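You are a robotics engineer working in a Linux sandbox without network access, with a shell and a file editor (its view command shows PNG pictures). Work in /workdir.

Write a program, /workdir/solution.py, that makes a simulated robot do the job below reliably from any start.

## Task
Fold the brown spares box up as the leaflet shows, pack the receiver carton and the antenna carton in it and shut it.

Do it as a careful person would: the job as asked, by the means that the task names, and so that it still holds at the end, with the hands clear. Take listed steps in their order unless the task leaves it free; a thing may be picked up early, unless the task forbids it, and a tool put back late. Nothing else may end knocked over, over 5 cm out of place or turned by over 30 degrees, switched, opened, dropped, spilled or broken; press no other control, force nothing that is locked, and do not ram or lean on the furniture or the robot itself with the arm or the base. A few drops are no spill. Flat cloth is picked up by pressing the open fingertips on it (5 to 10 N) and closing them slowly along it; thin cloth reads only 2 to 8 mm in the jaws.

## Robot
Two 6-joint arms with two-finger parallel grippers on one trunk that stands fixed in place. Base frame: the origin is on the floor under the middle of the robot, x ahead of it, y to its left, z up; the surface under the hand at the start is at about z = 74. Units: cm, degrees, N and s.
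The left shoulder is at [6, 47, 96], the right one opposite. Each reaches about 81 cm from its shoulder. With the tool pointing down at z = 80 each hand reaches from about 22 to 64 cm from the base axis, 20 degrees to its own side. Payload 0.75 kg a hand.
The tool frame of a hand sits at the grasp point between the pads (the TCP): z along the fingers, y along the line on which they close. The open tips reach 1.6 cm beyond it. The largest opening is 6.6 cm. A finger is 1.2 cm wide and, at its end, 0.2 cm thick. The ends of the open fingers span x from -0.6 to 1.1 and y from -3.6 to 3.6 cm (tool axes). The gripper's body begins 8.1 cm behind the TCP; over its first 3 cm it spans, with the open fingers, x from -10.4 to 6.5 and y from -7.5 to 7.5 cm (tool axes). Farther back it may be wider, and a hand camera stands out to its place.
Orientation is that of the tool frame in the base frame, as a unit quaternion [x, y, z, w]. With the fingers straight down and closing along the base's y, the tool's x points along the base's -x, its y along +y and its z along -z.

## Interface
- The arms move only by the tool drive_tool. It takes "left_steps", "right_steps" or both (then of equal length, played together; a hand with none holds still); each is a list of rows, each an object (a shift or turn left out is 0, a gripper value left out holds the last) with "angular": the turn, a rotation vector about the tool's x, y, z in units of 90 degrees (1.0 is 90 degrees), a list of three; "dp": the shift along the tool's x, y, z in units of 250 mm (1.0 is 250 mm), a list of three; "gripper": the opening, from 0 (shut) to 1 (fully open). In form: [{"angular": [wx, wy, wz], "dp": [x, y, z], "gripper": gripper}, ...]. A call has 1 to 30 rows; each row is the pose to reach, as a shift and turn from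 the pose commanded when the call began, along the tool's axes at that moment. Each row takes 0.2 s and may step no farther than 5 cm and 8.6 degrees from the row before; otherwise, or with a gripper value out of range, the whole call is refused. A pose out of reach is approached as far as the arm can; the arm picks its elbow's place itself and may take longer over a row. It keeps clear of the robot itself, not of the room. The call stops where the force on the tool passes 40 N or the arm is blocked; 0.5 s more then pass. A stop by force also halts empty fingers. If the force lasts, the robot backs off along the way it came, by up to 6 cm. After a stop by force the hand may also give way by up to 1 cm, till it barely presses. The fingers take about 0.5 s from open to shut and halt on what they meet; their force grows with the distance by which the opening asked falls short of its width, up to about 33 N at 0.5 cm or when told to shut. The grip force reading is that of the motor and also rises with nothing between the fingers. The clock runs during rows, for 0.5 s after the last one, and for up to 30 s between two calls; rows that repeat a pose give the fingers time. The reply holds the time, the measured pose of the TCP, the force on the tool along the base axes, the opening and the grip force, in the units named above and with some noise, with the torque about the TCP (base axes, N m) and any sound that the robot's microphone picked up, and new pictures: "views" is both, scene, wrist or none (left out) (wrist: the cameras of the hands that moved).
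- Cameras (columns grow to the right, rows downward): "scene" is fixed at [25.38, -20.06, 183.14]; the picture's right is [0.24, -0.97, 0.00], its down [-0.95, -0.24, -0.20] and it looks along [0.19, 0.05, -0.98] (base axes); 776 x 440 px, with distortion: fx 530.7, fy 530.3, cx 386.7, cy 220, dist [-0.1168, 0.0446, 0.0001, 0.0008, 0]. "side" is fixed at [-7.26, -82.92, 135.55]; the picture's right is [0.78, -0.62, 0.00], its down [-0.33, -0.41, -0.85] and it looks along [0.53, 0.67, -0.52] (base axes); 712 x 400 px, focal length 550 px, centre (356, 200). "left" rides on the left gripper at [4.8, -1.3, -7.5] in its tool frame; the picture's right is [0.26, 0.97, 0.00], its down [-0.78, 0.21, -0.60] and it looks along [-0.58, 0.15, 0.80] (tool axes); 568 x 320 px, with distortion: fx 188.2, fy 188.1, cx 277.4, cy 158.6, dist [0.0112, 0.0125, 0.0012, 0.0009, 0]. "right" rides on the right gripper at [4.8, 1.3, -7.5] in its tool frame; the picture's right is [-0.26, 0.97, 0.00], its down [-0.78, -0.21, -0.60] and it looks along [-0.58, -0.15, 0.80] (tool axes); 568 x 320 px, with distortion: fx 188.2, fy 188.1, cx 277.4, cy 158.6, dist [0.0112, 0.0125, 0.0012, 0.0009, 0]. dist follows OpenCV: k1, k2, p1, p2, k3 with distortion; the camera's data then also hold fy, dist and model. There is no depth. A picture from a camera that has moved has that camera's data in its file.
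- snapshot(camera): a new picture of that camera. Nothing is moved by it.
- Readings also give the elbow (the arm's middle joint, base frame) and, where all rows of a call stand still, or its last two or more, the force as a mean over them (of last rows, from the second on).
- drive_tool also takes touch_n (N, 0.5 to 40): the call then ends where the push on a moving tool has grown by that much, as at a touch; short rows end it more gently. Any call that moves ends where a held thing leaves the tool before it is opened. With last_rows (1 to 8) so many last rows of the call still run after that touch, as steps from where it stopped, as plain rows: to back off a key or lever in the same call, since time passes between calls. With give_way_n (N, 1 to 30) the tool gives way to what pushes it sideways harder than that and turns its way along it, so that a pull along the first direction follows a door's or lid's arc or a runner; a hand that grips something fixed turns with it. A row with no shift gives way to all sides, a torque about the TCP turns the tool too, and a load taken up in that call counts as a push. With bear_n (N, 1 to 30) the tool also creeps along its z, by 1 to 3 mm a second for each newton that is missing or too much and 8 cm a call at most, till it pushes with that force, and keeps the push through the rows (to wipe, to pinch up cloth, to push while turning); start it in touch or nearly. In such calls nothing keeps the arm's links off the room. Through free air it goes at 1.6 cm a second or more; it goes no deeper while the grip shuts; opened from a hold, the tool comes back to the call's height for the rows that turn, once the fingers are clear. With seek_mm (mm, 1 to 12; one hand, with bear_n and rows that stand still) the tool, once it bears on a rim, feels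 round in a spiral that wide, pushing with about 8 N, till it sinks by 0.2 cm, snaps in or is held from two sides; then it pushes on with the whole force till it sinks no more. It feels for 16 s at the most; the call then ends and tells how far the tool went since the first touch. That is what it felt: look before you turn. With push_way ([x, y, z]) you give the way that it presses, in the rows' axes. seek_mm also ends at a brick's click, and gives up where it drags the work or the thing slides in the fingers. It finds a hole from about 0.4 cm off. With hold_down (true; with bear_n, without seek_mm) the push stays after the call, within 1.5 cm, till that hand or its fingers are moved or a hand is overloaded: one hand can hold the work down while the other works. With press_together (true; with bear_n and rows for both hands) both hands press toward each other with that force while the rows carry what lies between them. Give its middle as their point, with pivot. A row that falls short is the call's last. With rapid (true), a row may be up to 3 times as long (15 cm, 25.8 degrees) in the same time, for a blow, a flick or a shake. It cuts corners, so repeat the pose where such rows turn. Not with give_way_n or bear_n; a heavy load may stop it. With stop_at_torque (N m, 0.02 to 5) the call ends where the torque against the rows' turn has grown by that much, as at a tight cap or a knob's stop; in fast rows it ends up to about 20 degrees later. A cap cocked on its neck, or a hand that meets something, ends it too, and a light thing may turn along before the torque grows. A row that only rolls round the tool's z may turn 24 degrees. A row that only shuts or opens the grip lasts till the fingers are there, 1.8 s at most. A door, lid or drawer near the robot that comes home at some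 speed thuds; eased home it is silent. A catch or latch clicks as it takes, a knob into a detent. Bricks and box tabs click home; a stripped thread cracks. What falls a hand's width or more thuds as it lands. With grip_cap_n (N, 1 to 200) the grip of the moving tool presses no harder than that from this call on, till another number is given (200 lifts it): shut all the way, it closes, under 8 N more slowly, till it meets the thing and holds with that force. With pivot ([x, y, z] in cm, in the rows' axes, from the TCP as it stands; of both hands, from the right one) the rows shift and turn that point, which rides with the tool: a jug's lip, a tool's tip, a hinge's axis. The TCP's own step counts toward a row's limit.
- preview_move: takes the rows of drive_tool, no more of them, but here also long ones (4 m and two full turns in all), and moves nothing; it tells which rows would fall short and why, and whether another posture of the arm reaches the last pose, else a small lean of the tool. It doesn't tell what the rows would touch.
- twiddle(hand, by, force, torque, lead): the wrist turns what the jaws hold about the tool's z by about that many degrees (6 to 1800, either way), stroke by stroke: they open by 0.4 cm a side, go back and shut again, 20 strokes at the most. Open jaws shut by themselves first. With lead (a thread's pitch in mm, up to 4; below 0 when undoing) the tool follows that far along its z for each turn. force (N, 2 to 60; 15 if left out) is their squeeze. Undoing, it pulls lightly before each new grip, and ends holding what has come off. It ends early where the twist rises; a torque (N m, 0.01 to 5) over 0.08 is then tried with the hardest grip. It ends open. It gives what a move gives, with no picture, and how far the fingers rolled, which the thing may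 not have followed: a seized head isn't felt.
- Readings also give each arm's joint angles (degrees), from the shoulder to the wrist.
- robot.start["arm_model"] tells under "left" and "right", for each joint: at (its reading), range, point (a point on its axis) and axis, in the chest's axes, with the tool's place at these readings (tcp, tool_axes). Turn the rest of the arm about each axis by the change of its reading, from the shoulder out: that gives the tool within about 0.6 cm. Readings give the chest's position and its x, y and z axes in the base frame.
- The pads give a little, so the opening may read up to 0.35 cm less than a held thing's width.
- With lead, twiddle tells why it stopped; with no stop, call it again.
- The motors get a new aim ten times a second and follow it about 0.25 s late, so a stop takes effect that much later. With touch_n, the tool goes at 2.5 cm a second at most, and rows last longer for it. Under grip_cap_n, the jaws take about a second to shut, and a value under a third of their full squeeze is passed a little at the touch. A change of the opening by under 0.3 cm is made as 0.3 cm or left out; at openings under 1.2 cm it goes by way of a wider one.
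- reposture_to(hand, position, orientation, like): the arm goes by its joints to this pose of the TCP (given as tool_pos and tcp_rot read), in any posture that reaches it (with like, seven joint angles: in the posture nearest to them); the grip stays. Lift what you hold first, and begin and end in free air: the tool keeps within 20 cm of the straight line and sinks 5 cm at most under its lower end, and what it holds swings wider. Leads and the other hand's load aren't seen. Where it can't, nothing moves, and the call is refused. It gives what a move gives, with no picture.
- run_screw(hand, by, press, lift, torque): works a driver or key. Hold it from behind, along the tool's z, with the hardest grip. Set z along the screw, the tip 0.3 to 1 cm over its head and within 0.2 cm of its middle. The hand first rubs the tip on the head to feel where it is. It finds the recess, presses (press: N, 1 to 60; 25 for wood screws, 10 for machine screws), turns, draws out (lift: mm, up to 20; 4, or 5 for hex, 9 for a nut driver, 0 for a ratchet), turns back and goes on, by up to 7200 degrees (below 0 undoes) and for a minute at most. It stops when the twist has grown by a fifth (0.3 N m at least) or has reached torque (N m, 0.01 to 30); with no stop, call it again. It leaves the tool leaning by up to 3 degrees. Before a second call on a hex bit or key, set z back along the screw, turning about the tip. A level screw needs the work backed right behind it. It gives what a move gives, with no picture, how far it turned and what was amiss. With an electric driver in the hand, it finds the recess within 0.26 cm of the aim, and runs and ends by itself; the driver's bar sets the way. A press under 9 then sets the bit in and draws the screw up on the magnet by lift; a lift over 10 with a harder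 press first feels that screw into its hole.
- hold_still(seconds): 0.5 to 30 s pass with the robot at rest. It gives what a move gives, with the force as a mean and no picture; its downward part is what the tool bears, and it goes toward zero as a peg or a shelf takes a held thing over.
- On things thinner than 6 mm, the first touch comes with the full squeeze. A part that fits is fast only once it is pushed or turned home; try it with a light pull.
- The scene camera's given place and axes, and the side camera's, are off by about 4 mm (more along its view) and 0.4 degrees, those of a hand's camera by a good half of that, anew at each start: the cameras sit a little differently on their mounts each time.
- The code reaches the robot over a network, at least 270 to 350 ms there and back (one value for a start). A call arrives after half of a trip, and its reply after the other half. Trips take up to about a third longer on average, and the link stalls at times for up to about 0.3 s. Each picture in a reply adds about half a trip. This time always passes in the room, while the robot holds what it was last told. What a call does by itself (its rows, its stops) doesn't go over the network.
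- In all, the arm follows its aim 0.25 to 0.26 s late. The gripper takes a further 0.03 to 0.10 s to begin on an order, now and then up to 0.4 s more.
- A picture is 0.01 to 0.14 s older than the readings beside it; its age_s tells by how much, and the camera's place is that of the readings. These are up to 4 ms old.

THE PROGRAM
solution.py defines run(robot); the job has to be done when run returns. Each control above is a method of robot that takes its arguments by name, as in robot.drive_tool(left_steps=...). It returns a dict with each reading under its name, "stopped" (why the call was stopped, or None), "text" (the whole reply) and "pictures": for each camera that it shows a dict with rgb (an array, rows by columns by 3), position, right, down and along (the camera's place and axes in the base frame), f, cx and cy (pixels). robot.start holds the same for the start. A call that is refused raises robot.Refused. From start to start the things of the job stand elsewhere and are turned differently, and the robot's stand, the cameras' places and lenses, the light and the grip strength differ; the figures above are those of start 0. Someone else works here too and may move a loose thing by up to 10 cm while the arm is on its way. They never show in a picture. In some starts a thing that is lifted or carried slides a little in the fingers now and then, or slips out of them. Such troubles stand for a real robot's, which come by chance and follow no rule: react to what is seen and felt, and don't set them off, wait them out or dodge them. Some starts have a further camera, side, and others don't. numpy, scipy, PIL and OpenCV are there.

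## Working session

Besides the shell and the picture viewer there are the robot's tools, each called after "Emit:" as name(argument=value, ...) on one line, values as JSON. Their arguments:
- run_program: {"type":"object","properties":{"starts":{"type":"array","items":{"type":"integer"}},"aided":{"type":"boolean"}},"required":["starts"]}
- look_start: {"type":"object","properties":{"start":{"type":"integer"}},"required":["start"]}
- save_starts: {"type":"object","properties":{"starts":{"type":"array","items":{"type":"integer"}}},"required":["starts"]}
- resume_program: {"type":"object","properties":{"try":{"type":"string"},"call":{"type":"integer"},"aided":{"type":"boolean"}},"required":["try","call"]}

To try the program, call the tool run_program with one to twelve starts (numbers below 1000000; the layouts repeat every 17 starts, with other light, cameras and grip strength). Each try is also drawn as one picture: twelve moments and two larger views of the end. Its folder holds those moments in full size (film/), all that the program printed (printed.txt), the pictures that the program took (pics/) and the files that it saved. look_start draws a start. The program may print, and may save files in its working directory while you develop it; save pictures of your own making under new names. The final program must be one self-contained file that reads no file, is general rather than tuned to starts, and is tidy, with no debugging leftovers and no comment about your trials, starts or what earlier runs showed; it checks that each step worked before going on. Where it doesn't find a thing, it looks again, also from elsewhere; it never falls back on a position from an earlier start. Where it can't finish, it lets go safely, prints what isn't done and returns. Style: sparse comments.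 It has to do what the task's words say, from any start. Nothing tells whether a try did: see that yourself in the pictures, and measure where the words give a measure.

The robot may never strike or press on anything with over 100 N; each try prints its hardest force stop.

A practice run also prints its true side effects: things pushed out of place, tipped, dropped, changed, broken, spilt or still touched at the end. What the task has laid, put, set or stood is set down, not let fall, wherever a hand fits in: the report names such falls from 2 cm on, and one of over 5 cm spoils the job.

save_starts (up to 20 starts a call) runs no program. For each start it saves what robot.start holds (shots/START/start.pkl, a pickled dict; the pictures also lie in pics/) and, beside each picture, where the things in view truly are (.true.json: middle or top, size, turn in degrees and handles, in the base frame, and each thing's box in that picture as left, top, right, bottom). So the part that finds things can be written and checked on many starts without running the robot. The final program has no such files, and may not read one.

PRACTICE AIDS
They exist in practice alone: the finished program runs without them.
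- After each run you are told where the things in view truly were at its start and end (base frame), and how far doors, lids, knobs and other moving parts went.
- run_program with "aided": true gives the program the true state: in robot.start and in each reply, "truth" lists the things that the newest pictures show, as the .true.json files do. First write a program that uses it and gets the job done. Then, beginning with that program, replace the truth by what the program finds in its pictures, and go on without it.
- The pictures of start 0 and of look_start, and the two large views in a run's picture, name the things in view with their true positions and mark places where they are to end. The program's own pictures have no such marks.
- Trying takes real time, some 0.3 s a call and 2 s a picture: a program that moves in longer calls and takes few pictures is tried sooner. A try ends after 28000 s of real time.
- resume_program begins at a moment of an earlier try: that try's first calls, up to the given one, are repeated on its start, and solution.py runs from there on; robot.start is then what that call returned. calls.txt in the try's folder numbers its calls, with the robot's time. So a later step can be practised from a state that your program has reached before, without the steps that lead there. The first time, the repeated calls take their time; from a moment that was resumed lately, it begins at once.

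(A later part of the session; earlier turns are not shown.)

```bash
cd /workdir && cat dev/vis.py dev/eyes.py dev/shade.py
```

```text
import cv2
from scipy.ndimage import map_coordinates
TABLE, CARD = 74.0, 0.3
def mirror(poly, u, v=1): return [(u * x, v * y) for x, y in poly]
def band(w0, y0, w1, y1): return [(w0, y0), (w1, y1), (-w1, y1), (-w0, y0)]
# Flat blank: name -> (parent, outline); an outline's last and first corner span its crease.
PANELS = {'base': (None, band(8.15, -8.7, 8.15, 8.65)),
          'front': ('base', band(8.15, -8.7, 8.15, -14.38)), 'top': ('front', band(7.75, -14.38, 7.75, -15.1)),
          'inner': ('top', band(7.75, -15.1, 7.5, -20.6)), 'back': ('base', band(8.15, 8.65, 8.15, 14.36)),
          'lid': ('back', band(7.7, 14.36, 7.7, 30.7)), 'flap': ('lid', band(7.2, 30.7, 6.1, 35.6))}
for u in (1, -1):
    PANELS['side', u] = 'base', mirror([(8.15, -8.35), (13.85, -8.35), (13.85, 8.35), (8.15, 8.35)], u)
    PANELS['wing', u] = 'lid', mirror([(7.7, 15.1), (9.7, 16.2), (11.4, 18.3), (12.6, 20.4), (12.6, 28.1), (7.7, 29.9)], u)
    for v in (1, -1):
        PANELS['ear', u, v] = ('side', u), mirror([(8.45, 8.35), (8.45, 14.3), (12.7, 14.3), (13.65, 12.3), (13.65, 8.35)], u, v)
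def rim(poly):
    """Per edge of a convex outline: start, end and outward normal."""
    a = np.array([(*c, 0.) for c in poly]); b = np.roll(a, -1, 0)
    n = np.cross(b - a, Z); n /= np.linalg.norm(n, axis=1)[:, None]
    return a, b, n * np.sign(np.sum(n * (a - a.mean(0)), 1))[:, None]
RIMS = {k: rim(poly) for k, (_, poly) in PANELS.items()}
def covers(k, Q, margin=0):
    a, _, n = RIMS[k]
    return np.all(Q @ n.T - np.sum(a * n, 1) < margin, -1)
def rim_points(k, step=0.6):
    """Place, direction and outward normal of points round a panel."""
    out = []
    for a, b, n in zip(*RIMS[k]):
        m = int(np.linalg.norm(b - a) / step)
        P = a + (b - a) * ((np.arange(m) + 0.5) / max(m, 1))[:, None]
        if k == 'inner' and n[1] < -0.9: P[(abs(P[:, 0]) > 2.9) & (abs(P[:, 0]) < 6), 1] -= 0.3
        out += [(p, unit(b - a), n) for p in P]
    return np.array(out).reshape(-1, 3, 3)
BORDERS = {k: rim_points(k) for k in PANELS}
class Blank:
    """The box's place on the table and the angles of its creases."""
    def __init__(s, x, y, yaw, fold=None): s.x, s.y, s.yaw, s.fold = x, y, yaw, dict(fold or {})
    @property
    def c(s): return np.array([s.x, s.y, TABLE])
    @property
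    def R(s): return rz(s.yaw)
    def W(s, *p): return s.c + s.R @ np.array(p, float)
    def local(s, P): return s.R.T @ (P - s.c)
    def moved(s, P): return Blank(*s.W(*P)[:2], s.yaw, s.fold)
    def folded(s, fold): return Blank(s.x, s.y, s.yaw, {**s.fold, **fold})
    def frames(s):
        F = {'base': (s.R, s.c + CARD / 2 * Z)}
        for k, (parent, _) in PANELS.items():
            if parent:
                a, _, n = RIMS[k]; R, t = F[parent]
                H = rot(np.cross(Z, n[-1]), s.fold.get(k, 0))
                F[k] = R @ H, t + R @ (a[0] - H @ a[0])
        return F
    def depth(s, eye, P, F, skip=None):
        """For the rays from the eye through P: the nearest panel's distance, with P at 1."""
        best = np.full(len(P), np.inf)
        for k, (R, t) in F.items():
            if k == skip: continue
            e, d = R.T @ (eye - t), (P - eye) @ R
            m = -e[2] / np.where(abs(d[:, 2]) < 1e-9, 1e-9, d[:, 2])
            best = np.where((m > 0) & (m < best) & covers(k, e + m[:, None] * d), m, best)
        return best
    def outline(s, eye):
        """Points (panel, flat place, along, outward) of the edges that are seen against the table."""
        F = s.frames(); out = []
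        for k in PANELS:
            R, t = F[k]; P, T, N = BORDERS[k].transpose(1, 0, 2)
            ray = P - R.T @ (eye - t); side = np.cross(ray, T)
            side *= np.sign(np.sum(side * N, 1))[:, None] / np.linalg.norm(side, axis=1)[:, None]
            P = P + np.sign(side[:, 2:]) * Z * CARD / 2
            seen = np.all([np.isinf(s.depth(eye, (P + d * side) @ R.T + t, F, k)) for d in (0.1, 0.6)], 0)
            out += [(k, P[seen], T[seen], side[seen])]
        return out
    def place(s, edges):
        F = s.frames()
        return [np.vstack([e[i] @ F[e[0]][0].T + (F[e[0]][1] if i == 1 else 0) for e in edges]) for i in (1, 2, 3)]
class View:
    def __init__(s, pic):
        s.rgb = np.asarray(pic['rgb'])[..., :3].astype(np.float32)
        s.p = np.array(pic['position'], float)
        s.R = Rot.from_matrix(np.column_stack([pic['right'], pic['down'], pic['along']])).as_matrix()
        s.f = np.array([pic['f'], pic.get('fy', pic['f'])]); s.c = np.array([pic['cx'], pic['cy']])
        s.dist = np.zeros(5) if pic.get('dist') is None else np.array(pic['dist'], float)
        s.lum = np.log(cv2.GaussianBlur(s.rgb[..., 0] + s.rgb[..., 1], (0, 0), 0.7) + 20)
        s.dim = np.percentile(s.lum, 75) - 0.95
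    def project(s, P, p=None, R=None):
        Q = (P - (s.p if p is None else p)) @ (s.R if R is None else R)
        z = np.maximum(Q[..., 2], 0.3 * np.linalg.norm(Q, axis=-1)); x, y = Q[..., 0] / z, Q[..., 1] / z
        k1, k2, p1, p2, k3 = s.dist; r = x * x + y * y; k = 1 + r * (k1 + r * (k2 + r * k3))
        x, y = x * k + 2 * p1 * x * y + p2 * (r + 2 * x * x), y * k + p1 * (r + 2 * y * y) + 2 * p2 * x * y
        return np.stack([x, y], -1) * s.f + s.c
    def sample(s, img, uv):
        return map_coordinates(img, [uv[..., 1], uv[..., 0]], order=1, cval=np.nan)
    def normals(s, P, T, N):
        uv = s.project(P); t = s.project(P + 0.05 * T) - uv; t /= np.linalg.norm(t, axis=1)[:, None] + 1e-9
        n = t[:, ::-1] * [1, -1]
        return uv, t, n * np.sign(np.sum(n * (s.project(P + 0.05 * N) - uv), 1))[:, None]
    def find_edges(s, P, T, N, reach):
        """Where the picture steps from card to brighter table near each point: pixel, normal, found."""
        uv, t, n = s.normals(P, T, N); d = np.arange(-reach - 3, reach + 3.1, 0.5)
        line = uv[:, None] + d[:, None] * n[:, None]
        L = np.mean([s.sample(s.lum, line + a * t[:, None]) for a in (-1.5, 0, 1.5)], 0)
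        rise = np.nan_to_num(L[:, 8:-4] - L[:, 4:-8]); lo, hi = L[:, :-12], L[:, 12:]
        rise[~((hi - lo > 0.02) & (lo > s.dim))] = 0
        i = np.clip(np.argmax(np.minimum(rise, 0.25) + 0.1 * rise - 0.03 * abs(d[6:-6]) / reach, 1), 1, rise.shape[1] - 2)
        a, b, c = (rise[np.arange(len(i)), i + j] for j in (-1, 0, 1))
        shift = d[6:-6][i] + 0.25 * np.clip((a - c) / np.minimum(a - 2 * b + c, -1e-6), -2, 2)
        return uv + shift[:, None] * n, n, (b > 0.035) & (a > 0) & (c > 0)
def solve(residual, x, prior, scale, rounds=4):
    """Robust Gauss-Newton; prior holds each unknown's spread about zero."""
    for _ in range(rounds):
        r = residual(x); J = np.column_stack([(residual(x + 1e-3 * e) - r) / 1e-3 for e in np.eye(len(x))])
        w = 1 / (1 + (r / scale) ** 2) ** 2
        x = x - np.linalg.solve(J.T @ (J * w[:, None]) + np.diag(1 / prior ** 2), J.T @ (w * r) + x / prior ** 2)
    return x, residual(x)
def aim_camera(view, box, search=8):
    """Corrects the view's pose till the known blank lies where it is seen; returns the points that fit."""
    P, T, N = box.place(box.outline(view.p)); R0 = view.R
    if search:
        blur = cv2.GaussianBlur(view.lum, (0, 0), 2); best = -1
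        uv, t, n = view.normals(P, T, N)
        for a in np.arange(-search, search + 0.1, 1):
            for b in np.arange(-search, search + 0.1, 1):
                for c in (-search / 2, 0, search / 2):
                    R = R0 @ turn([a, b, c]); uv = view.project(P, R=R)
                    step = np.nan_to_num(view.sample(blur, uv + 3 * n) - view.sample(blur, uv - 3 * n))
                    score = np.sum(np.clip(step, -0.12, 0.12) * (abs(step) < 0.6))
                    if score > best: best, view.R = score, R
    for reach in (8, 6, 4, 3, 2):
        P, T, N = box.place(box.outline(view.p))
        uv, n, ok = view.find_edges(P, T, N, reach); P, uv, n = P[ok], uv[ok], n[ok]
        x, r = solve(lambda x: np.sum((view.project(P, view.p + x[:3], view.R @ turn(x[3:])) - uv) * n, 1),
                     np.zeros(6), np.array([1, 1, 1, 3, 3, 3.]), reach / 2)
        view.p, view.R = view.p + x[:3], view.R @ turn(x[3:])
    ok = abs(r) < 1.2
    return P[ok], uv[ok], n[ok], r[ok]
STEP = 0.25
GRID = np.stack(np.meshgrid(np.arange(0, 85, STEP), np.arange(-70, 65, STEP), TABLE, indexing='ij'), -1)[:, :, 0]
def cell(P): return (np.asarray(P)[..., :2] - GRID[0, 0, :2]) / STEP
class Map:
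    """A picture laid out on the table's plane, in colours relative to the wood's."""
    def __init__(s, view, height=0):
        uv = view.project(GRID + height * Z).astype(np.float32)
        rgb = cv2.remap(cv2.GaussianBlur(view.rgb, (0, 0), 0.7), uv[..., 0], uv[..., 1], cv2.INTER_LINEAR)
        s.seen = rgb.sum(-1) > 0; L = np.log(rgb + 8)
        C = np.stack([np.log(rgb[..., 0] + rgb[..., 1] + 20), L[..., 0] - L[..., 1], L[..., 1] - L[..., 2]], -1)
        pool = C[s.seen & (abs(GRID[..., 0] - 42) < 12) & (abs(GRID[..., 1]) < 50)]
        s.lum, s.red, s.yellow = (C - np.median(pool[pool[:, 0] >= np.percentile(pool[:, 0], 65)], 0)).transpose(2, 0, 1)
        s.warm = s.seen & (abs(s.red) < 0.2) & (abs(s.yellow) < 0.2) & (s.lum > -0.8)
SPREAD = {'scene': [.4] * 6, 'left': [.2] * 3 + [.25] * 3 + [1.5, .4, .4, 3, 3, 3] + [1, 1, .5]}
SPREAD['right'] = SPREAD['left']
class Eyes:
    """The cameras, with the errors of their mounts and of the arms' joints."""
    def __init__(s, bot):
        s.bot = bot; s.error = {c: np.zeros(len(p)) for c, p in SPREAD.items()}; s.marks = []; s.places = []
    def placed(s, v, e):
        if v.cam == 'scene': return v.given[0] + e[:3], v.given[1] @ turn(e[3:])
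        p, R = true_pose(v.cam, v.q, e[6:])
        return p + R @ (v.given[0] + e[:3]), R @ turn(e[3:6]) @ v.given[1]
    def take(s, cam):
        v = View(s.bot.call('snapshot', camera=cam)['pictures'][cam]); v.cam = cam; v.given = v.p, v.R
        if cam != 'scene':
            p, R = s.bot.read(cam); v.q = ik(cam, p, R); v.given = R.T @ (v.p - p), R.T @ v.R
        v.p, v.R = s.placed(v, s.error[cam])
        return v
    def calibrate(s, views, box):
        """Fits the errors to these views of the flat blank, and to earlier ones; returns the blank's place."""
        marks = []; s.places.append([box.x, box.y, box.yaw]); i = len(s.places) - 1
        for v in views:
            P, uv, n, r = aim_camera(v, box, 0 if v.cam == 'scene' else 3 if s.error[v.cam].any() else 8)
            if len(r) > 45: marks.append((v, i, (P - box.c) @ box.R, uv, n))
        s.adjust(s.marks + marks, 6)
        box = Blank(*s.places[i]); marks = []
        for v in views:
            v.p, v.R = s.placed(v, s.error[v.cam])
            P, T, N = box.place(box.outline(v.p)); uv, n, ok = v.find_edges(P, T, N, 3)
            marks.append((v, i, (P[ok] - box.c) @ box.R, uv[ok], n[ok]))
        s.marks += marks; r = s.adjust(s.marks, 1.2)
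        for h in SH: s.bot.correct(h, s.error[h][6:])
        dbg('calibrated', [len(m[2]) for m in marks], np.mean(abs(r) < 1).round(2), s.error['left'][6:], s.error['right'][6:])
        return Blank(*s.places[i])
    def adjust(s, marks, scale):
        def unpack(x): return dict(zip(SPREAD, np.split(x[:36], [6, 21]))), start + x[36:].reshape(-1, 3)
        def residual(x):
            error, places = unpack(x); out = []
            for v, i, P, uv, n in marks:
                b = Blank(*places[i])
                out.append(np.sum((v.project(P @ b.R.T + b.c, *s.placed(v, error[v.cam])) - uv) * n, 1))
            return np.concatenate(out) / 2
        start = np.array(s.places)
        x, r = solve(residual, np.concatenate([*s.error.values(), 0 * start.ravel()]),
                     np.concatenate([*SPREAD.values(), 3 + 0 * start.ravel()]), scale / 2, 6)
        s.error, places = unpack(x); s.places = list(places)
        return 2 * r
RAYS = GRID + np.random.default_rng(0).uniform(-0.5, 0.5, GRID.shape) * [STEP, STEP, 0]
CUT = {k: ~np.any([covers(j, (a + b) / 2 + 0.05 * n, 0.01) for j in PANELS], 0) for k, (a, b, n) in RIMS.items()}
SKY = np.mgrid[-2:3, -2:3].reshape(2, -1).T / 4
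def shadow(outlines):
    """The dimming (log) of the table under the panels with these corners, which hide a part of the sky."""
    hidden = np.zeros(GRID.shape[:2], np.float32)
    for slant in SKY:
        mask = np.zeros(hidden.shape, np.uint8)
        for C in outlines: cv2.fillConvexPoly(mask, np.int32(16 * cell(C[:, :2] + slant * (C[:, 2:] - TABLE)))[:, ::-1], 1, shift=4)
        hidden += mask
    return cv2.GaussianBlur(np.log(1 - 0.6 * hidden / len(SKY)), (0, 0), 2)
def render(box, eye, ground):
    """Draws the box's brightness (log, relative to the table) over the ground, on the table's grid as seen from the eye."""
    frames = box.frames(); corners = {k: RIMS[k][0] @ R.T + t for k, (R, t) in frames.items()}
    raised = {k: C for k, C in corners.items() if C[:, 2].max() > TABLE + 0.8}
    dim = shadow(raised.values()); tone = ground + dim * (ground == 0); nearest = np.full(tone.shape, np.inf)
    for k, (R, t) in frames.items():
        a, _, n = RIMS[k]; C = corners[k] - eye
        C = cell(eye + C * (TABLE - eye[2]) / np.minimum(C[:, 2:], -1)).astype(int)
        part = tuple(map(slice, np.maximum(C.min(0) - 3, 0), np.maximum(C.max(0) + 5, 0)))
        N = np.vstack([Z, -Z, n]) @ R.T; rate = (RAYS[part] - eye) @ N.T
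        m = (np.r_[CARD / 2, CARD / 2, np.sum(a * n, 1)] + N @ (t - eye)) / rate
        enter = np.where(rate < 0, m, 0); depth = enter.max(-1)
        hit = (depth < np.where(rate > 0, m, np.inf).min(-1)) & (depth < nearest[part])
        shade = np.where(np.r_[0, 0, CUT[k]], -0.45, -0.2 - 0.65 * np.clip(1 - N[:, 2], 0, 1) ** 1.5)[enter.argmax(-1)]
        crease = np.any(((m - depth[..., None]) * rate < 0.3)[..., 2:] & ~CUT[k], -1)
        nearest[part][hit] = depth[hit]; tone[part][hit] = (shade - 0.08 * crease + dim[part] * (k not in raised))[hit]
    return tone
def slopes(tone, blur):
    tone = cv2.GaussianBlur(tone, (0, 0), blur); G = cv2.merge([cv2.Sobel(tone, -1, 1, 0), cv2.Sobel(tone, -1, 0, 1)]) / 8
    return G / (np.hypot(G[..., :1], G[..., 1:]) + 0.1)
def summit(a, b, c): return np.clip((a - c) / min(2 * (a - 2 * b + c), -1e-9), -1, 1)
def table_edge(view):
    M = Map(view); bare = np.mean(M.warm & (M.lum > -0.4), 1)[:140]
    return GRID[np.argmax(bare[6:] - bare[:-6]) + 3, 0, 0]
class Sight:
    """A picture of the table, to be matched with drawings of the box."""
    def __init__(s, view, edge):
        M = Map(view); s.view = view; s.ground = np.float32(-1.2 * (GRID[..., 0] < edge))
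        hand = cv2.dilate(np.uint8(~M.seen | ((M.red < -0.12) | (M.yellow < -0.2) | (M.lum < -1.8)) & (s.ground == 0)), np.ones((7, 7)))
        deck = view.p[0] + (DECK_X - view.p[0]) * (view.p[2] - TABLE) / (view.p[2] - DECK_Z)
        s.clear = np.float32(hand == 0)[..., None]; s.off_edge = np.float32((abs(GRID[..., :1] - edge) > 1.6) & (GRID[..., :1] > deck + 1))
        s.slopes = slopes(np.float32(M.lum), 0.5) * s.clear * s.off_edge
    def drawn(s, box): return slopes(render(box, s.view.p, s.ground), 0.95) * s.off_edge
    def shifted(s, box, reach):
        """The best match (1 is perfect) of the box within reach of its place, and that place."""
        G = s.drawn(box); x, y, w, h = cv2.boundingRect(np.uint8(G.any(-1))); r = int(reach / STEP)
        near = cv2.copyMakeBorder(s.slopes, r, r, r, r, cv2.BORDER_CONSTANT)[y:y + h + 2 * r, x:x + w + 2 * r]
        S = cv2.matchTemplate(near, G[y:y + h, x:x + w], cv2.TM_CCORR) / np.sum(G * G)
        i, j = np.add(np.unravel_index(np.argmax(S[1:-1, 1:-1]), (2 * r - 1,) * 2), 1)
        return S[i, j], box.x + (i - r + summit(*S[i - 1:i + 2, j])) * STEP, box.y + (j - r + summit(*S[i, j - 1:j + 2])) * STEP, box.yaw
    def find(s, box, reach, turn):
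        for reach, turn, step in (reach, turn, 2), (1.5, 2.4, 0.8), (0.8, 0.6, 0.2):
            score, *place = max(s.shifted(Blank(box.x, box.y, box.yaw + a, box.fold), reach) for a in np.arange(-turn, turn + 0.01, step))
            box = Blank(*place, box.fold)
        return box, score
    def misfit(s, box): return np.sum((s.drawn(box) * s.clear - s.slopes) ** 2)
def likeliest(sights, box, folds, inertia=0):
    """The box with the one of these folds that fits the pictures best; it stays as it is unless that fits better by inertia."""
    boxes = [box] + [box.folded(fold) for fold in folds]
    return boxes[np.argmin([sum(sight.misfit(b) for sight in sights) - inertia * (b is box) for b in boxes])]
```

```bash
cd /workdir && cat dev/cart.py dev/hand.py dev/aid.py; sed -n 1,200p dev/job.py
```

```text
CARTONS = {'receiver': (9.2, 5.2), 'antenna': (12.0, 4.2)}
THICK = 1.6
IN_REACH = np.linalg.norm(GRID[..., :2] - SH['left'][:2], axis=-1) < 72
def tint_of(M, name):
    """How much each place of the map looks like this carton's top, glare included."""
    if name == 'antenna':
        glare = np.clip((-M.red - 0.02) / 0.04, 0, 0.8) * (M.lum > -0.15) * (M.yellow > -0.32)
        yellow = np.clip((M.yellow - M.red - 0.06) / 0.1, 0, 1) * (M.red < np.maximum(0.06, 0.2 * M.yellow))
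        return np.maximum(glare, yellow * (M.lum + M.yellow > -1))
    blue = -M.yellow - M.red; black = (M.lum + blue < -0.4) & (blue < 0.8)
    return np.where(black, -1, np.clip((blue - 0.12) / 0.15, 0, 1))
def search_carton(view, name, near=None, reach=14):
    """The carton's place, found by its colour, size and stripe, and how well it matches (1 is perfect)."""
    M = Map(view, THICK / 2); tint = tint_of(M, name)
    tint, clutter = (cv2.GaussianBlur(np.float32(a), (0, 0), 1.2) for a in (tint * M.seen, np.maximum(tint, ~M.warm)))
    allowed = IN_REACH if near is None else np.linalg.norm(GRID - near.c, axis=-1) < reach
    Q = np.stack(np.mgrid[-34:35, -34:35, :1], -1)[:, :, 0] * STEP; found = []
    mean = lambda image, patch: cv2.filter2D(image, -1, patch / patch.sum())
    for yaw in range(0, 180, 3):
        P = (Q @ rz(yaw))[..., :2]; out = np.max(abs(P) - np.divide(CARTONS[name], 2), -1)
        inside, ring = np.clip(0.5 - out / STEP, 0, 1), np.clip(0.5 - (abs(out - 0.8) - 0.6) / STEP, 0, 1)
        S = mean(tint, inside) - mean(clutter, ring)
        if name == 'antenna':
            bands = [[mean(M.lum, inside * (abs(end * P[..., 0] - x) < 0.45)) for x in (2.5, 3.85, 5.2)] for end in (1, -1)]
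            S -= np.clip(0.2 - np.max([np.minimum(a, c) - b for a, b, c in bands], 0), 0, 0.2)
        i = np.unravel_index(np.argmax(S * allowed), S.shape); found.append((S[i], *GRID[i][:2], yaw))
    score, x, y, yaw = max(found)
    return Blank(x, y, yaw), score
def neighbour(view, name, carton):
    """The other carton, if it lies where a finger has to go down beside this one."""
    other_name, = CARTONS.keys() - {name}; other, score = search_carton(view, other_name, carton, 11)
    fingers = np.array([other.local(carton.W(0, u * (CARTONS[name][1] / 2 + 0.8), 0))[:2] for u in (1, -1)])
    if score > 0.4 and np.any(np.all(abs(fingers) < np.divide(CARTONS[other_name], 2) + 0.5, 1)): return other
OPEN = 6.6
AHEAD, TO_FRONT, TO_LID = (0, -1), (1, 0), (-1, 0)
def lean(ax, ay, jaw=AHEAD): return frame([-td(ax), -td(ay), -1], [jaw[0], jaw[1], 0])
class Hand:
    """One hand, with places given for a fingertip (k: -1 or 1, 0 between them) in the frame of the box or another thing."""
    def __init__(s, job, h, thing=None): s.job, s.B, s.h, s.thing = job, job.B, h, thing
    def on(s, thing): return Hand(s.job, s.h, thing)
    @property
    def w(s): return s.B.last[s.h + '_grip_width']
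    @property
    def squeeze(s): return s.B.last[s.h + '_grasp_force']
    @property
    def torque(s): return s.job.box.R.T @ s.B.last[s.h + '_ft_torque']
    def tip(s, k=0):
        p, R = s.B.pose(s.h)
        return (s.thing or s.job.box).local(p + R @ [0.4, k * s.w / 2, 1.6])
    def at(s, P, R, k=0, w=None, grip=None, F=(0, 0, 0), **o):
        box = s.thing or s.job.box; R = box.R @ R
        if grip is not None: o['g'] = grip / OPEN
        if w is None: w = s.w if grip is None else grip
        return box.W(*P) - R @ [0.4, k * w / 2, 1.6], R, {**o, 'F': box.R @ np.array(F, float)}
    def reaches(s, P, R, spare=1.0): return s.B.reaches(s.h, *s.at(P, R)[:2], spare)
    def go(s, *way, **kw): return s.B.go(**{s.h: list(way)}, **kw)
    def travel(s, p, R, o={}, z=88):
        p0, R0, _ = s.B.aim[s.h]; up = lambda p: np.append(p[:2], max(p[2], z))
        qa, qb = ik(s.h, up(p0), R0), ik(s.h, up(p), R)
        n = int(max(np.linalg.norm(up(p) - up(p0)) / 3.5, np.abs(qb - qa).max() / 6.5)) + 1
        way = [(up(a), b, {'v': 4.4}) for a, b in (fk(s.h, q) for q in np.linspace(qa, qb, n + 1))]
        s.go((up(p0), R0), *way[:-1], (up(p), R, o), (p, R), w=7.5, hold=2, free=True)
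    def land(s, P, R, k=0, force=2):
        if s.thing is None: s.job.confirm()
        s.go(s.at(np.add(P, 1.0 * Z), R, k), v=1, hold=2, free=True)
        s.go(s.at(np.add(P, 0.6 * Z), R, k), v=.2, hold=2, free=True)
        s.go(s.at(np.add(P, -0.3 * Z), R, k), v=.4, hold=1)
        s.B.aim[s.h] = s.B.pose(s.h) + (-3 * Z,)
        s.go(s.at(s.tip(k), R, k, F=-force * Z), hold=1)
    def hold(s, P, R, w=1.5, force=15):
        s.travel(*s.at(np.add(P, 8 * Z), R, grip=w)); s.land(P, R, force=force)
    def lift(s, dz=2):
        p, R = s.B.pose(s.h); s.go((p, R), (p + dz * Z, s.B.aim[s.h][1]), v=1)
    def back_off(s, far):
        p, R = s.B.aim[s.h][:2]; s.go((p - far * R[:, 2], R), v=1.5, grip_cap_n=200)
    def let_go(s):
        p, R = s.B.pose(s.h)
        if p[2] > 98: return
        s.go((p, R, {'g': 1} if s.w > 0.4 else {}), hold=4)
        s.lift(2); s.back_off(6)
    def park(s):
        home = np.array([28, 42 if s.h == 'left' else -46, 102.])
        if np.linalg.norm(s.B.aim[s.h][0] - home) < 1: return
        if s.B.aim[s.h][2].any(): s.lift()
        s.travel(home, DOWN)
SHORT = {'right side': ('side', 1), 'left side': ('side', -1), 'right front ear': ('ear', 1, -1), 'right back ear': ('ear', 1, 1), 'left front ear': ('ear', -1, -1), 'left back ear': ('ear', -1, 1),
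         'front wall': 'front', 'wall top': 'top', 'inner wall': 'inner', 'back wall': 'back', 'lid': 'lid', 'right lid wing': ('wing', 1), 'left lid wing': ('wing', -1), 'lid flap': 'flap'}
def nick(k): return k[:3] if isinstance(k, str) else k[0][0].upper() + 'NF'[k[1] < 0] + ('' if len(k) < 3 else 'bf'[k[2] < 0])
def true_state(r):
    T = {t['name']: t for t in r.get('truth', [])}
    return T.get('brown spares box'), {SHORT[n[17:]]: t['now'] for n, t in T.items() if 'now' in t and n[17:] in SHORT}, T
STATE = None; LAST = None; STEPMAP = {}
def dbg(*a):
    with open('dbg.txt', 'a') as f: print(*a, file=f)
def tell(J, tag=''):
    b, f, _ = true_state(J.B.last); e = ''
    if b:
        d = J.box.R.T @ (np.array(b['centre']) - J.box.c); e = f"({b['centre'][0]},{b['centre'][1]},{b['yaw'] % 360:.0f}) d({d[0]:.1f},{d[1]:.1f},{(b['yaw'] - J.box.yaw + 180) % 360 - 180:.0f})" + (f" t{b['tilt']}" if b['tilt'] else '')
    dbg(f'[{len(J.B.log)-1}]', tag, '|', e, ' '.join(f'{nick(k)}={f[k]:.0f}' for k in SHORT.values() if abs(f.get(k, 0)) > 1.5))
def peek(J, cam, tag=''):
    if not J.box or not J.B.last.get('truth'): return
    J.B.call('snapshot', camera=cam); J.B.log[-1][2]['box'] = vars(J.box.folded({})); tell(J, tag)
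def stash(J, i):
    J.B.log[-1][2]['state'] = pickle.dumps((J.B.cmd, J.B.aim, J.B.dq, J.B.side, J.eyes.error, J.box and vars(J.box), J.edge, {k: vars(c) for k, c in J.cartons.items()}, i))
def unstash(J):
    if not STATE: return 0
    i, state, last = STATE; J.B.log *= i + 1; J.B.last.update(last)
    J.B.cmd, J.B.aim, J.B.dq, J.B.side, J.eyes.error, b, J.edge, cs, i = pickle.loads(state); J.box = Blank(**b); J.cartons = {k: Blank(**c) for k, c in cs.items()}
    if len(J.B.dq['left']) == 6:
        for h in SH: J.B.dq[h] = np.append(J.B.dq[h], [0, 0, 0]); J.eyes.error[h] = np.append(J.eyes.error[h], [0, 0, 0])
    if J.box.fold.get('front', 0) > 45: J.B.sounds.append('click')
    return i if len(STEPMAP) == 0 else STEPMAP[i]
WORK_X, SIDES_Y, FRONT_Y, LID_Y = 38.5, -8, 1, 8
SPOTS = {'receiver': 53, 'antenna': 43}
LOW, HIGH = 2.6, 8.6
GRIP_X = -4
SEATS = {'receiver': 3.1, 'antenna': -2.8}
def spring_back(angle): return 0.64 * angle - 8.8
def front_point(a, b, c, d=4.4):
    """A point on the outer face of the inner wall, d from its crease, with the three front creases at a, b and c."""
    P = np.array([0, -8.7, CARD / 2])
    for r, t in ((5.68, a), (0.72, a + b), (d, a + b + c), (CARD / 2, a + b + c - 90)): P += r * np.array([0, -cd(t), sd(t)])
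    return P
def lid_point(a, b=0, d=16.34, c=0, r=0):
    """A point on the outer face of the lid (d along it) or its flap (r), with the back, lid and flap creases at a, b and c."""
    P = np.array([0, 8.65, CARD / 2])
    for length, t in ((5.71, a), (d, a + b), (r, a + b + c), (CARD / 2, a + b + c - 90)): P += length * np.array([0, cd(t), sd(t)])
    return P
def guesses(crease):
    pairs = [dict(back=a, lid=b) for a in range(0, 91, 15) for b in range(0, 91, 15)]
    return [{crease: a} for a in range(0, 91, 10)] + pairs * (crease == 'lid')
class Job:
    def __init__(s, robot):
        s.B = Bot(robot); s.eyes = Eyes(s.B); s.L, s.R = Hand(s, 'left'), Hand(s, 'right')
        s.box = s.edge = s.sight = s.carried = None; s.cartons = {}; s.tries = 0
    @property
    def inner_x(s): return max(34, s.edge + 10)
    def park(s): s.L.park(); s.R.park()
    def survey(s):
        """Pictures of the table: first the scene camera's, then the hands' from above."""
        s.park(); yield s.eyes.take('scene')
        for H, y in (s.L, 20), (s.R, -20):
            H.travel(np.array([30, y, 105.]), DOWN); view = s.eyes.take(H.h); H.park(); yield view
    def locate(s):
        """Finds the box near its last place, else anywhere, else with the hands' cameras."""
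        searches = [(s.box, 13, 14)] * bool(s.box) + [(Blank(50, -10, 180, s.box and s.box.fold), 35, 180)]; best = 0.3, None
        for view in s.survey():
            s.edge = s.edge or table_edge(view); s.sight = Sight(view, s.edge)
            for search in searches:
                box, score = s.sight.find(*search); score *= 1 if view.cam == 'scene' else 0.4
                if score > best[0]: best = score, box
                if score > 0.45: break
            s.score = best[0] #D
            if best[1]: return best[1]
        raise Stopped('the box is not in sight')
    def look(s, *creases):
        """Finds the box, and checks these creases against the picture."""
        box = s.locate()
        for _ in range(3):
            s.box = box
            for k in creases: box = likeliest([s.sight], box, guesses(k), 15)
            if box is s.box: break
            box = s.sight.find(box, 2, 2)[0]
        s.B.log[-1][2]['box'] = vars(s.box.folded({})); tell(s, f'look {s.score:.2f} ' + ' '.join(f'{nick(k)}:{s.box.fold.get(k, 0):.0f}' for k in creases if len(creases) < 5)) #D
    def confirm(s):
        """Before the first touch: is the box still where it was seen?"""
        if any(force.any() for _, _, force in s.B.aim.values()): return
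        sight = Sight(s.eyes.take('scene'), s.edge)
        dbg(f'  [{len(s.B.log) - 1}] confirm {sight.find(s.box, 12, 6)[1]:.2f} {sight.shifted(s.box, 0.75)[0]:.2f}') #D
        if sight.find(s.box, 12, 6)[1] > sight.shifted(s.box, 0.75)[0] + 0.12: raise Stopped('the box was moved')
    def angle(s, k): return s.box.fold.get(k, 0)
    def expect(s, creases, angle):
        """Looks whether the creases have come to rest at about this angle."""
        s.box.fold.update(dict.fromkeys(creases, angle)); s.look(*creases)
        if min(map(s.angle, creases)) < 45: raise Stopped('the card did not stay folded')
    def recover(s):
        if s.carried: s.put_back()
        for H in s.R, s.L, s.R:
            with suppress(Stopped): H.let_go(); H.park()
        s.park()
    def calibrate(s, every):
        before = s.box; views = []
        poses = [(jaw, x, y, *tilt) for jaw, x, y in ((TO_FRONT, 0, 10), (AHEAD, 4, 12), (TO_LID, 0, 4)) for tilt in ((-22, 0, 10), (22, -22, 15), (0, 25, 12))]
        for H in (s.R, s.L):
            for jaw, x, y, ax, ay, z in poses[::every]:
                for shift in range(0, 33, 2):
                    p, R, o = H.at((x, y - 12 * (H is s.L), z), lean(ax, ay - 15 * (H is s.L), jaw), grip=OPEN)
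                    p[:2] += shift * unit(SH[H.h][:2] + [20, 0] - p[:2]); p[0] = max(p[0], 31)
                    if s.B.reaches(H.h, p, R):
                        H.travel(p, R, o, z=90); views.append(s.eyes.take(H.h)); break
            H.park()
        s.look()
        if np.linalg.norm(s.box.c - before.c) > 0.5 or abs(s.box.yaw - before.yaw) > 1.5: raise Stopped('the box was moved')
        view = s.eyes.take('scene'); s.box = s.eyes.calibrate([view] + views, s.box); s.edge = table_edge(view)
        dbg('  edge', s.edge, 'dense', s.box.local(Sight(view, s.edge).find(s.box, 2, 2)[0].c)) #D
        tell(s, 'calibrated') #D
    def find_carton(s, name):
        sure = 0.7 if name == 'receiver' else 0.55; found = []
        for view in s.survey():
            c, score = search_carton(view, name); found.append((score, len(found), c))
            dbg(f'[{len(s.B.log) - 1}] {view.cam} {name} {c.x:.1f} {c.y:.1f} {c.yaw} {score:.2f}') #D
            if score > sure: break
        score, _, c = max(found)
        if score < sure - 0.2: raise Stopped(f'the {name} carton is not in sight')
        s.cartons[name] = c
    def in_box(s, c): return s.angle('front') > 45 and np.abs(s.box.local(c.c)).max() < 8
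    def approach(s, name):
        """Brings the left hand over a carton that it can grip; gives the carton's place."""
        R = lean(0, 0); grippable = lambda c: s.L.on(c).reaches((0, 0, 0.6), R)
        for _ in range(6):
            if name not in s.cartons: s.find_carton(name)
            c = s.cartons.pop(name); c.yaw = (c.yaw - 90) % 180 + 90; boxed = s.in_box(c)
            if not grippable(c):
                goals = [Blank(*(c.c + far * unit([34, 30, TABLE] - c.c))[:2], c.yaw) for far in range(2, 14)]
                s.drag(c, next((b for a, b in zip(goals, goals[1:]) if grippable(a)), goals[-1]).c); continue
            if boxed and np.linalg.norm(c.c - s.box.c) > 3.6:
                s.R.hold((0, 11.5, CARD), lean(0, 25)); s.drag(c, s.box.c); continue
            s.L.travel(*s.L.on(c).at((3.5, 0, 9), R, grip=CARTONS[name][1] + 1.4)); view = s.eyes.take('left')
            seen, score = search_carton(view, name, c)
            t = true_state(s.B.last)[2].get(name + ' carton'); dbg(f'[{len(s.B.log) - 1}] hover {name} {seen.x:.1f} {seen.y:.1f} {seen.yaw} {score:.2f}', t and (t['centre'], t['yaw'] % 180)) #D
            if score < (0.25 if boxed else 0.42): continue
            seen.yaw = (seen.yaw - c.yaw + 90) % 180 - 90 + c.yaw
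            if np.linalg.norm(seen.c - c.c) > 2 or abs(seen.yaw - c.yaw) > 20: s.cartons[name] = seen
            elif not boxed and (other := neighbour(view, name, seen)): s.drag(seen, seen.c + 3 * unit(seen.c - other.c))
            else: return seen
        raise Stopped(f'the {name} carton does not stay put')
    def fetch(s, name):
        """Takes a carton by its long sides with the left hand and lifts it clear."""
        c = s.approach(name); H = s.L.on(c); R = lean(0, 0); floor = CARD * s.in_box(c)
        H.go(H.at((0, 0, 7), R), H.at((0, 0, 2.5), R), v=2, hold=2, free=True)
        H.go(H.at((0, 0, floor + 0.45), R), v=0.7, hold=2)
        H.go(H.at((0, 0, floor + 0.45), R, grip=0), hold=5, grip_cap_n=15)
        peek(s, H.h, f'gripped {H.w} {H.squeeze} {H.tip()}') #D
        s.carried = name; s.carry(c, HIGH if floor else LOW)
        return c
    def carry(s, place, height):
        """Moves the held carton level to above this place, and checks that it is still held."""
        H = s.L.on(place); name = s.carried
        try:
            H.go(H.at((0, 0, height), lean(0, 0)), v=2.5 if height > 2 else 1, hold=2, carry=True, free=True)
        finally:
            if abs(H.w - CARTONS[name][1]) > 0.6: s.carried = None
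        if not s.carried: raise Stopped(f'the {name} carton is not in the jaws')
    def drag(s, c, goal):
        """Slides a carton that can't be gripped where it lies."""
        H = s.L.on(Blank(c.x, c.y, 180)); way = H.thing.local(goal); ori = lambda a: rot(np.cross(Z, way), a) @ lean(0, 0)
        tilt = next((a for a in range(0, 50, 5) if all(H.reaches((0, 0, z), ori(a)) for z in (THICK, 9))), 50)
        H.hold((0, 0, THICK), ori(tilt), 0, 5)
        H.go(H.at(H.tip() + way, ori(max(tilt - 15, 0)), F=-5 * Z), v=1, hold=2, free=True); H.lift()
    def set_down(s, place, floor):
        H = s.L.on(place); R = lean(0, 0); P = np.array([0, 0, floor + 0.45]); name = s.carried
        s.carry(place, floor + 1.25); s.carried = None
        H.go(H.at(P - 0.15 * Z, R), v=0.4, hold=1)
        peek(s, H.h, f'down {H.w} {H.squeeze} {H.tip()}') #D
        H.go(H.at(P, R, grip=CARTONS[name][1] + 0.7), hold=3)
        H.go(H.at(P + 2 * Z, R), v=0.7, grip_cap_n=200); H.go(H.at(P + 9 * Z, R), v=2, hold=1, free=True)
        s.cartons[name] = place
    def put_back(s):
        """Carries the held carton to its spot beside the work."""
        x, y, z = s.B.pose('left')[0]; spot = Blank(max(30, s.edge + 8.5), SPOTS[s.carried], 180)
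        height = HIGH if z > TABLE + 6 or s.in_box(Blank(x, y, 0)) else LOW
        for place in Blank(x, y, 180), Blank(spot.x, y, 180), spot: s.carry(place, height)
        s.set_down(spot, 0)
    def put_aside(s, name):
        s.fetch(name); s.put_back()
    def slide(s, x, y):
        H = s.R; R = lean(0, 10)
        for _ in range(3):
            if np.hypot(s.box.x - x, s.box.y - y) < 1.2: break
            H.hold((0, 3, CARD), R, 1.5, 8)
            P = H.tip(); s.box.x, s.box.y = x, y
            for _ in range(2): H.go(H.at(P, R, F=-8 * Z), v=1.2, hold=2, free=True)
            s.look()
    def place_box(s, x, y):
        s.slide(x, y)
        for _ in range(3):
            if abs(s.box.yaw % 360 - 180) < 6: break
            s.square(); s.slide(x, y)
    def lay_out(s):
        s.look(); s.place_box(s.inner_x, SIDES_Y)
    def square(s):
        """Turns the box square under two fingers."""
        b = s.box; inward = lambda y: (-np.clip(28 - b.W(0, y, 0)[0], 0, 6), y, CARD)
        if s.angle('front') > 45: grips = [(s.L, (0, -1.5, CARD), lean(0, -10), 5), (s.R, inward(22), lean(0, 10), 10)]
        else: grips = [(s.L, inward(-17), lean(0, -15), 6), (s.R, inward(11.5), lean(0, 10), 9)]
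        for H, P, R, force in grips: H.hold(P, R, 1.5, force)
        steps = [Blank(b.x, b.y, a) for a in np.linspace(b.yaw % 360, 180, 8)]
        ways = {H.h: [H.on(b).at(H.tip(), R, F=-force * Z, n=2) for b in steps] for H, P, R, force in grips}
        s.B.go(**ways, hold=2, free=True)
        for _ in range(2): s.B.go(**{h: way[-1:] for h, way in ways.items()}, hold=1, free=True)
        s.box = steps[-1].folded(b.fold); s.look()
    def pinch(s, H, edge, out, jaws, span, top=42):
        """Starts a crease: grips the panel between its edge and the card beyond the crease, and rolls it up."""
        out = np.array([*out, 0.]); axis = np.cross(out, Z); w = min(span + 0.9, OPEN)
        start = np.array([*edge, CARD]) - (w - 0.3) * out; N = -19 * Z - 4 * out
        level = -np.degrees(0.33 / w) - 0.5 * s.tries; ori = lambda a: rot(axis, level + a) @ lean(0, 0, jaw)
        for jaw in jaws:
            if all(H.reaches(start + 3 * out, ori(a), 0) for a in (0, top)): break
        k = np.sign(np.dot(out[:2], jaw))
        H.travel(*H.at(start + 7 * Z, ori(0), -k, grip=w))
        peek(s, H.h, f'hover {jaw}') #D
        H.land(start, ori(0), -k, 19); P = H.tip(-k)
        T = [] #D
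        for _ in range(6):
            T.append(H.torque @ axis) #D
            if H.torque @ axis < -0.3: break
            level += 0.6; H.go(H.at(P, ori(0), -k, F=-19 * Z), hold=1); P[2] = H.tip(-k)[2]
        H.go(H.at(P, ori(0), -k, w - 0.35, grip=w - 1.05, F=N), hold=4, grip_cap_n=11)
        log = [P - start, H.w, H.squeeze]; dbg('  torque', np.array(T)) #D
        for a in np.arange(6, top + 1, 6):
            P[2] = H.tip(-k)[2]
            H.go(H.at(P, ori(a), -k, H.w, grip=w - 1.4 if a == 30 else None, F=N), w=3, hold=1, grip_cap_n=11 if a < 24 else 8)
```

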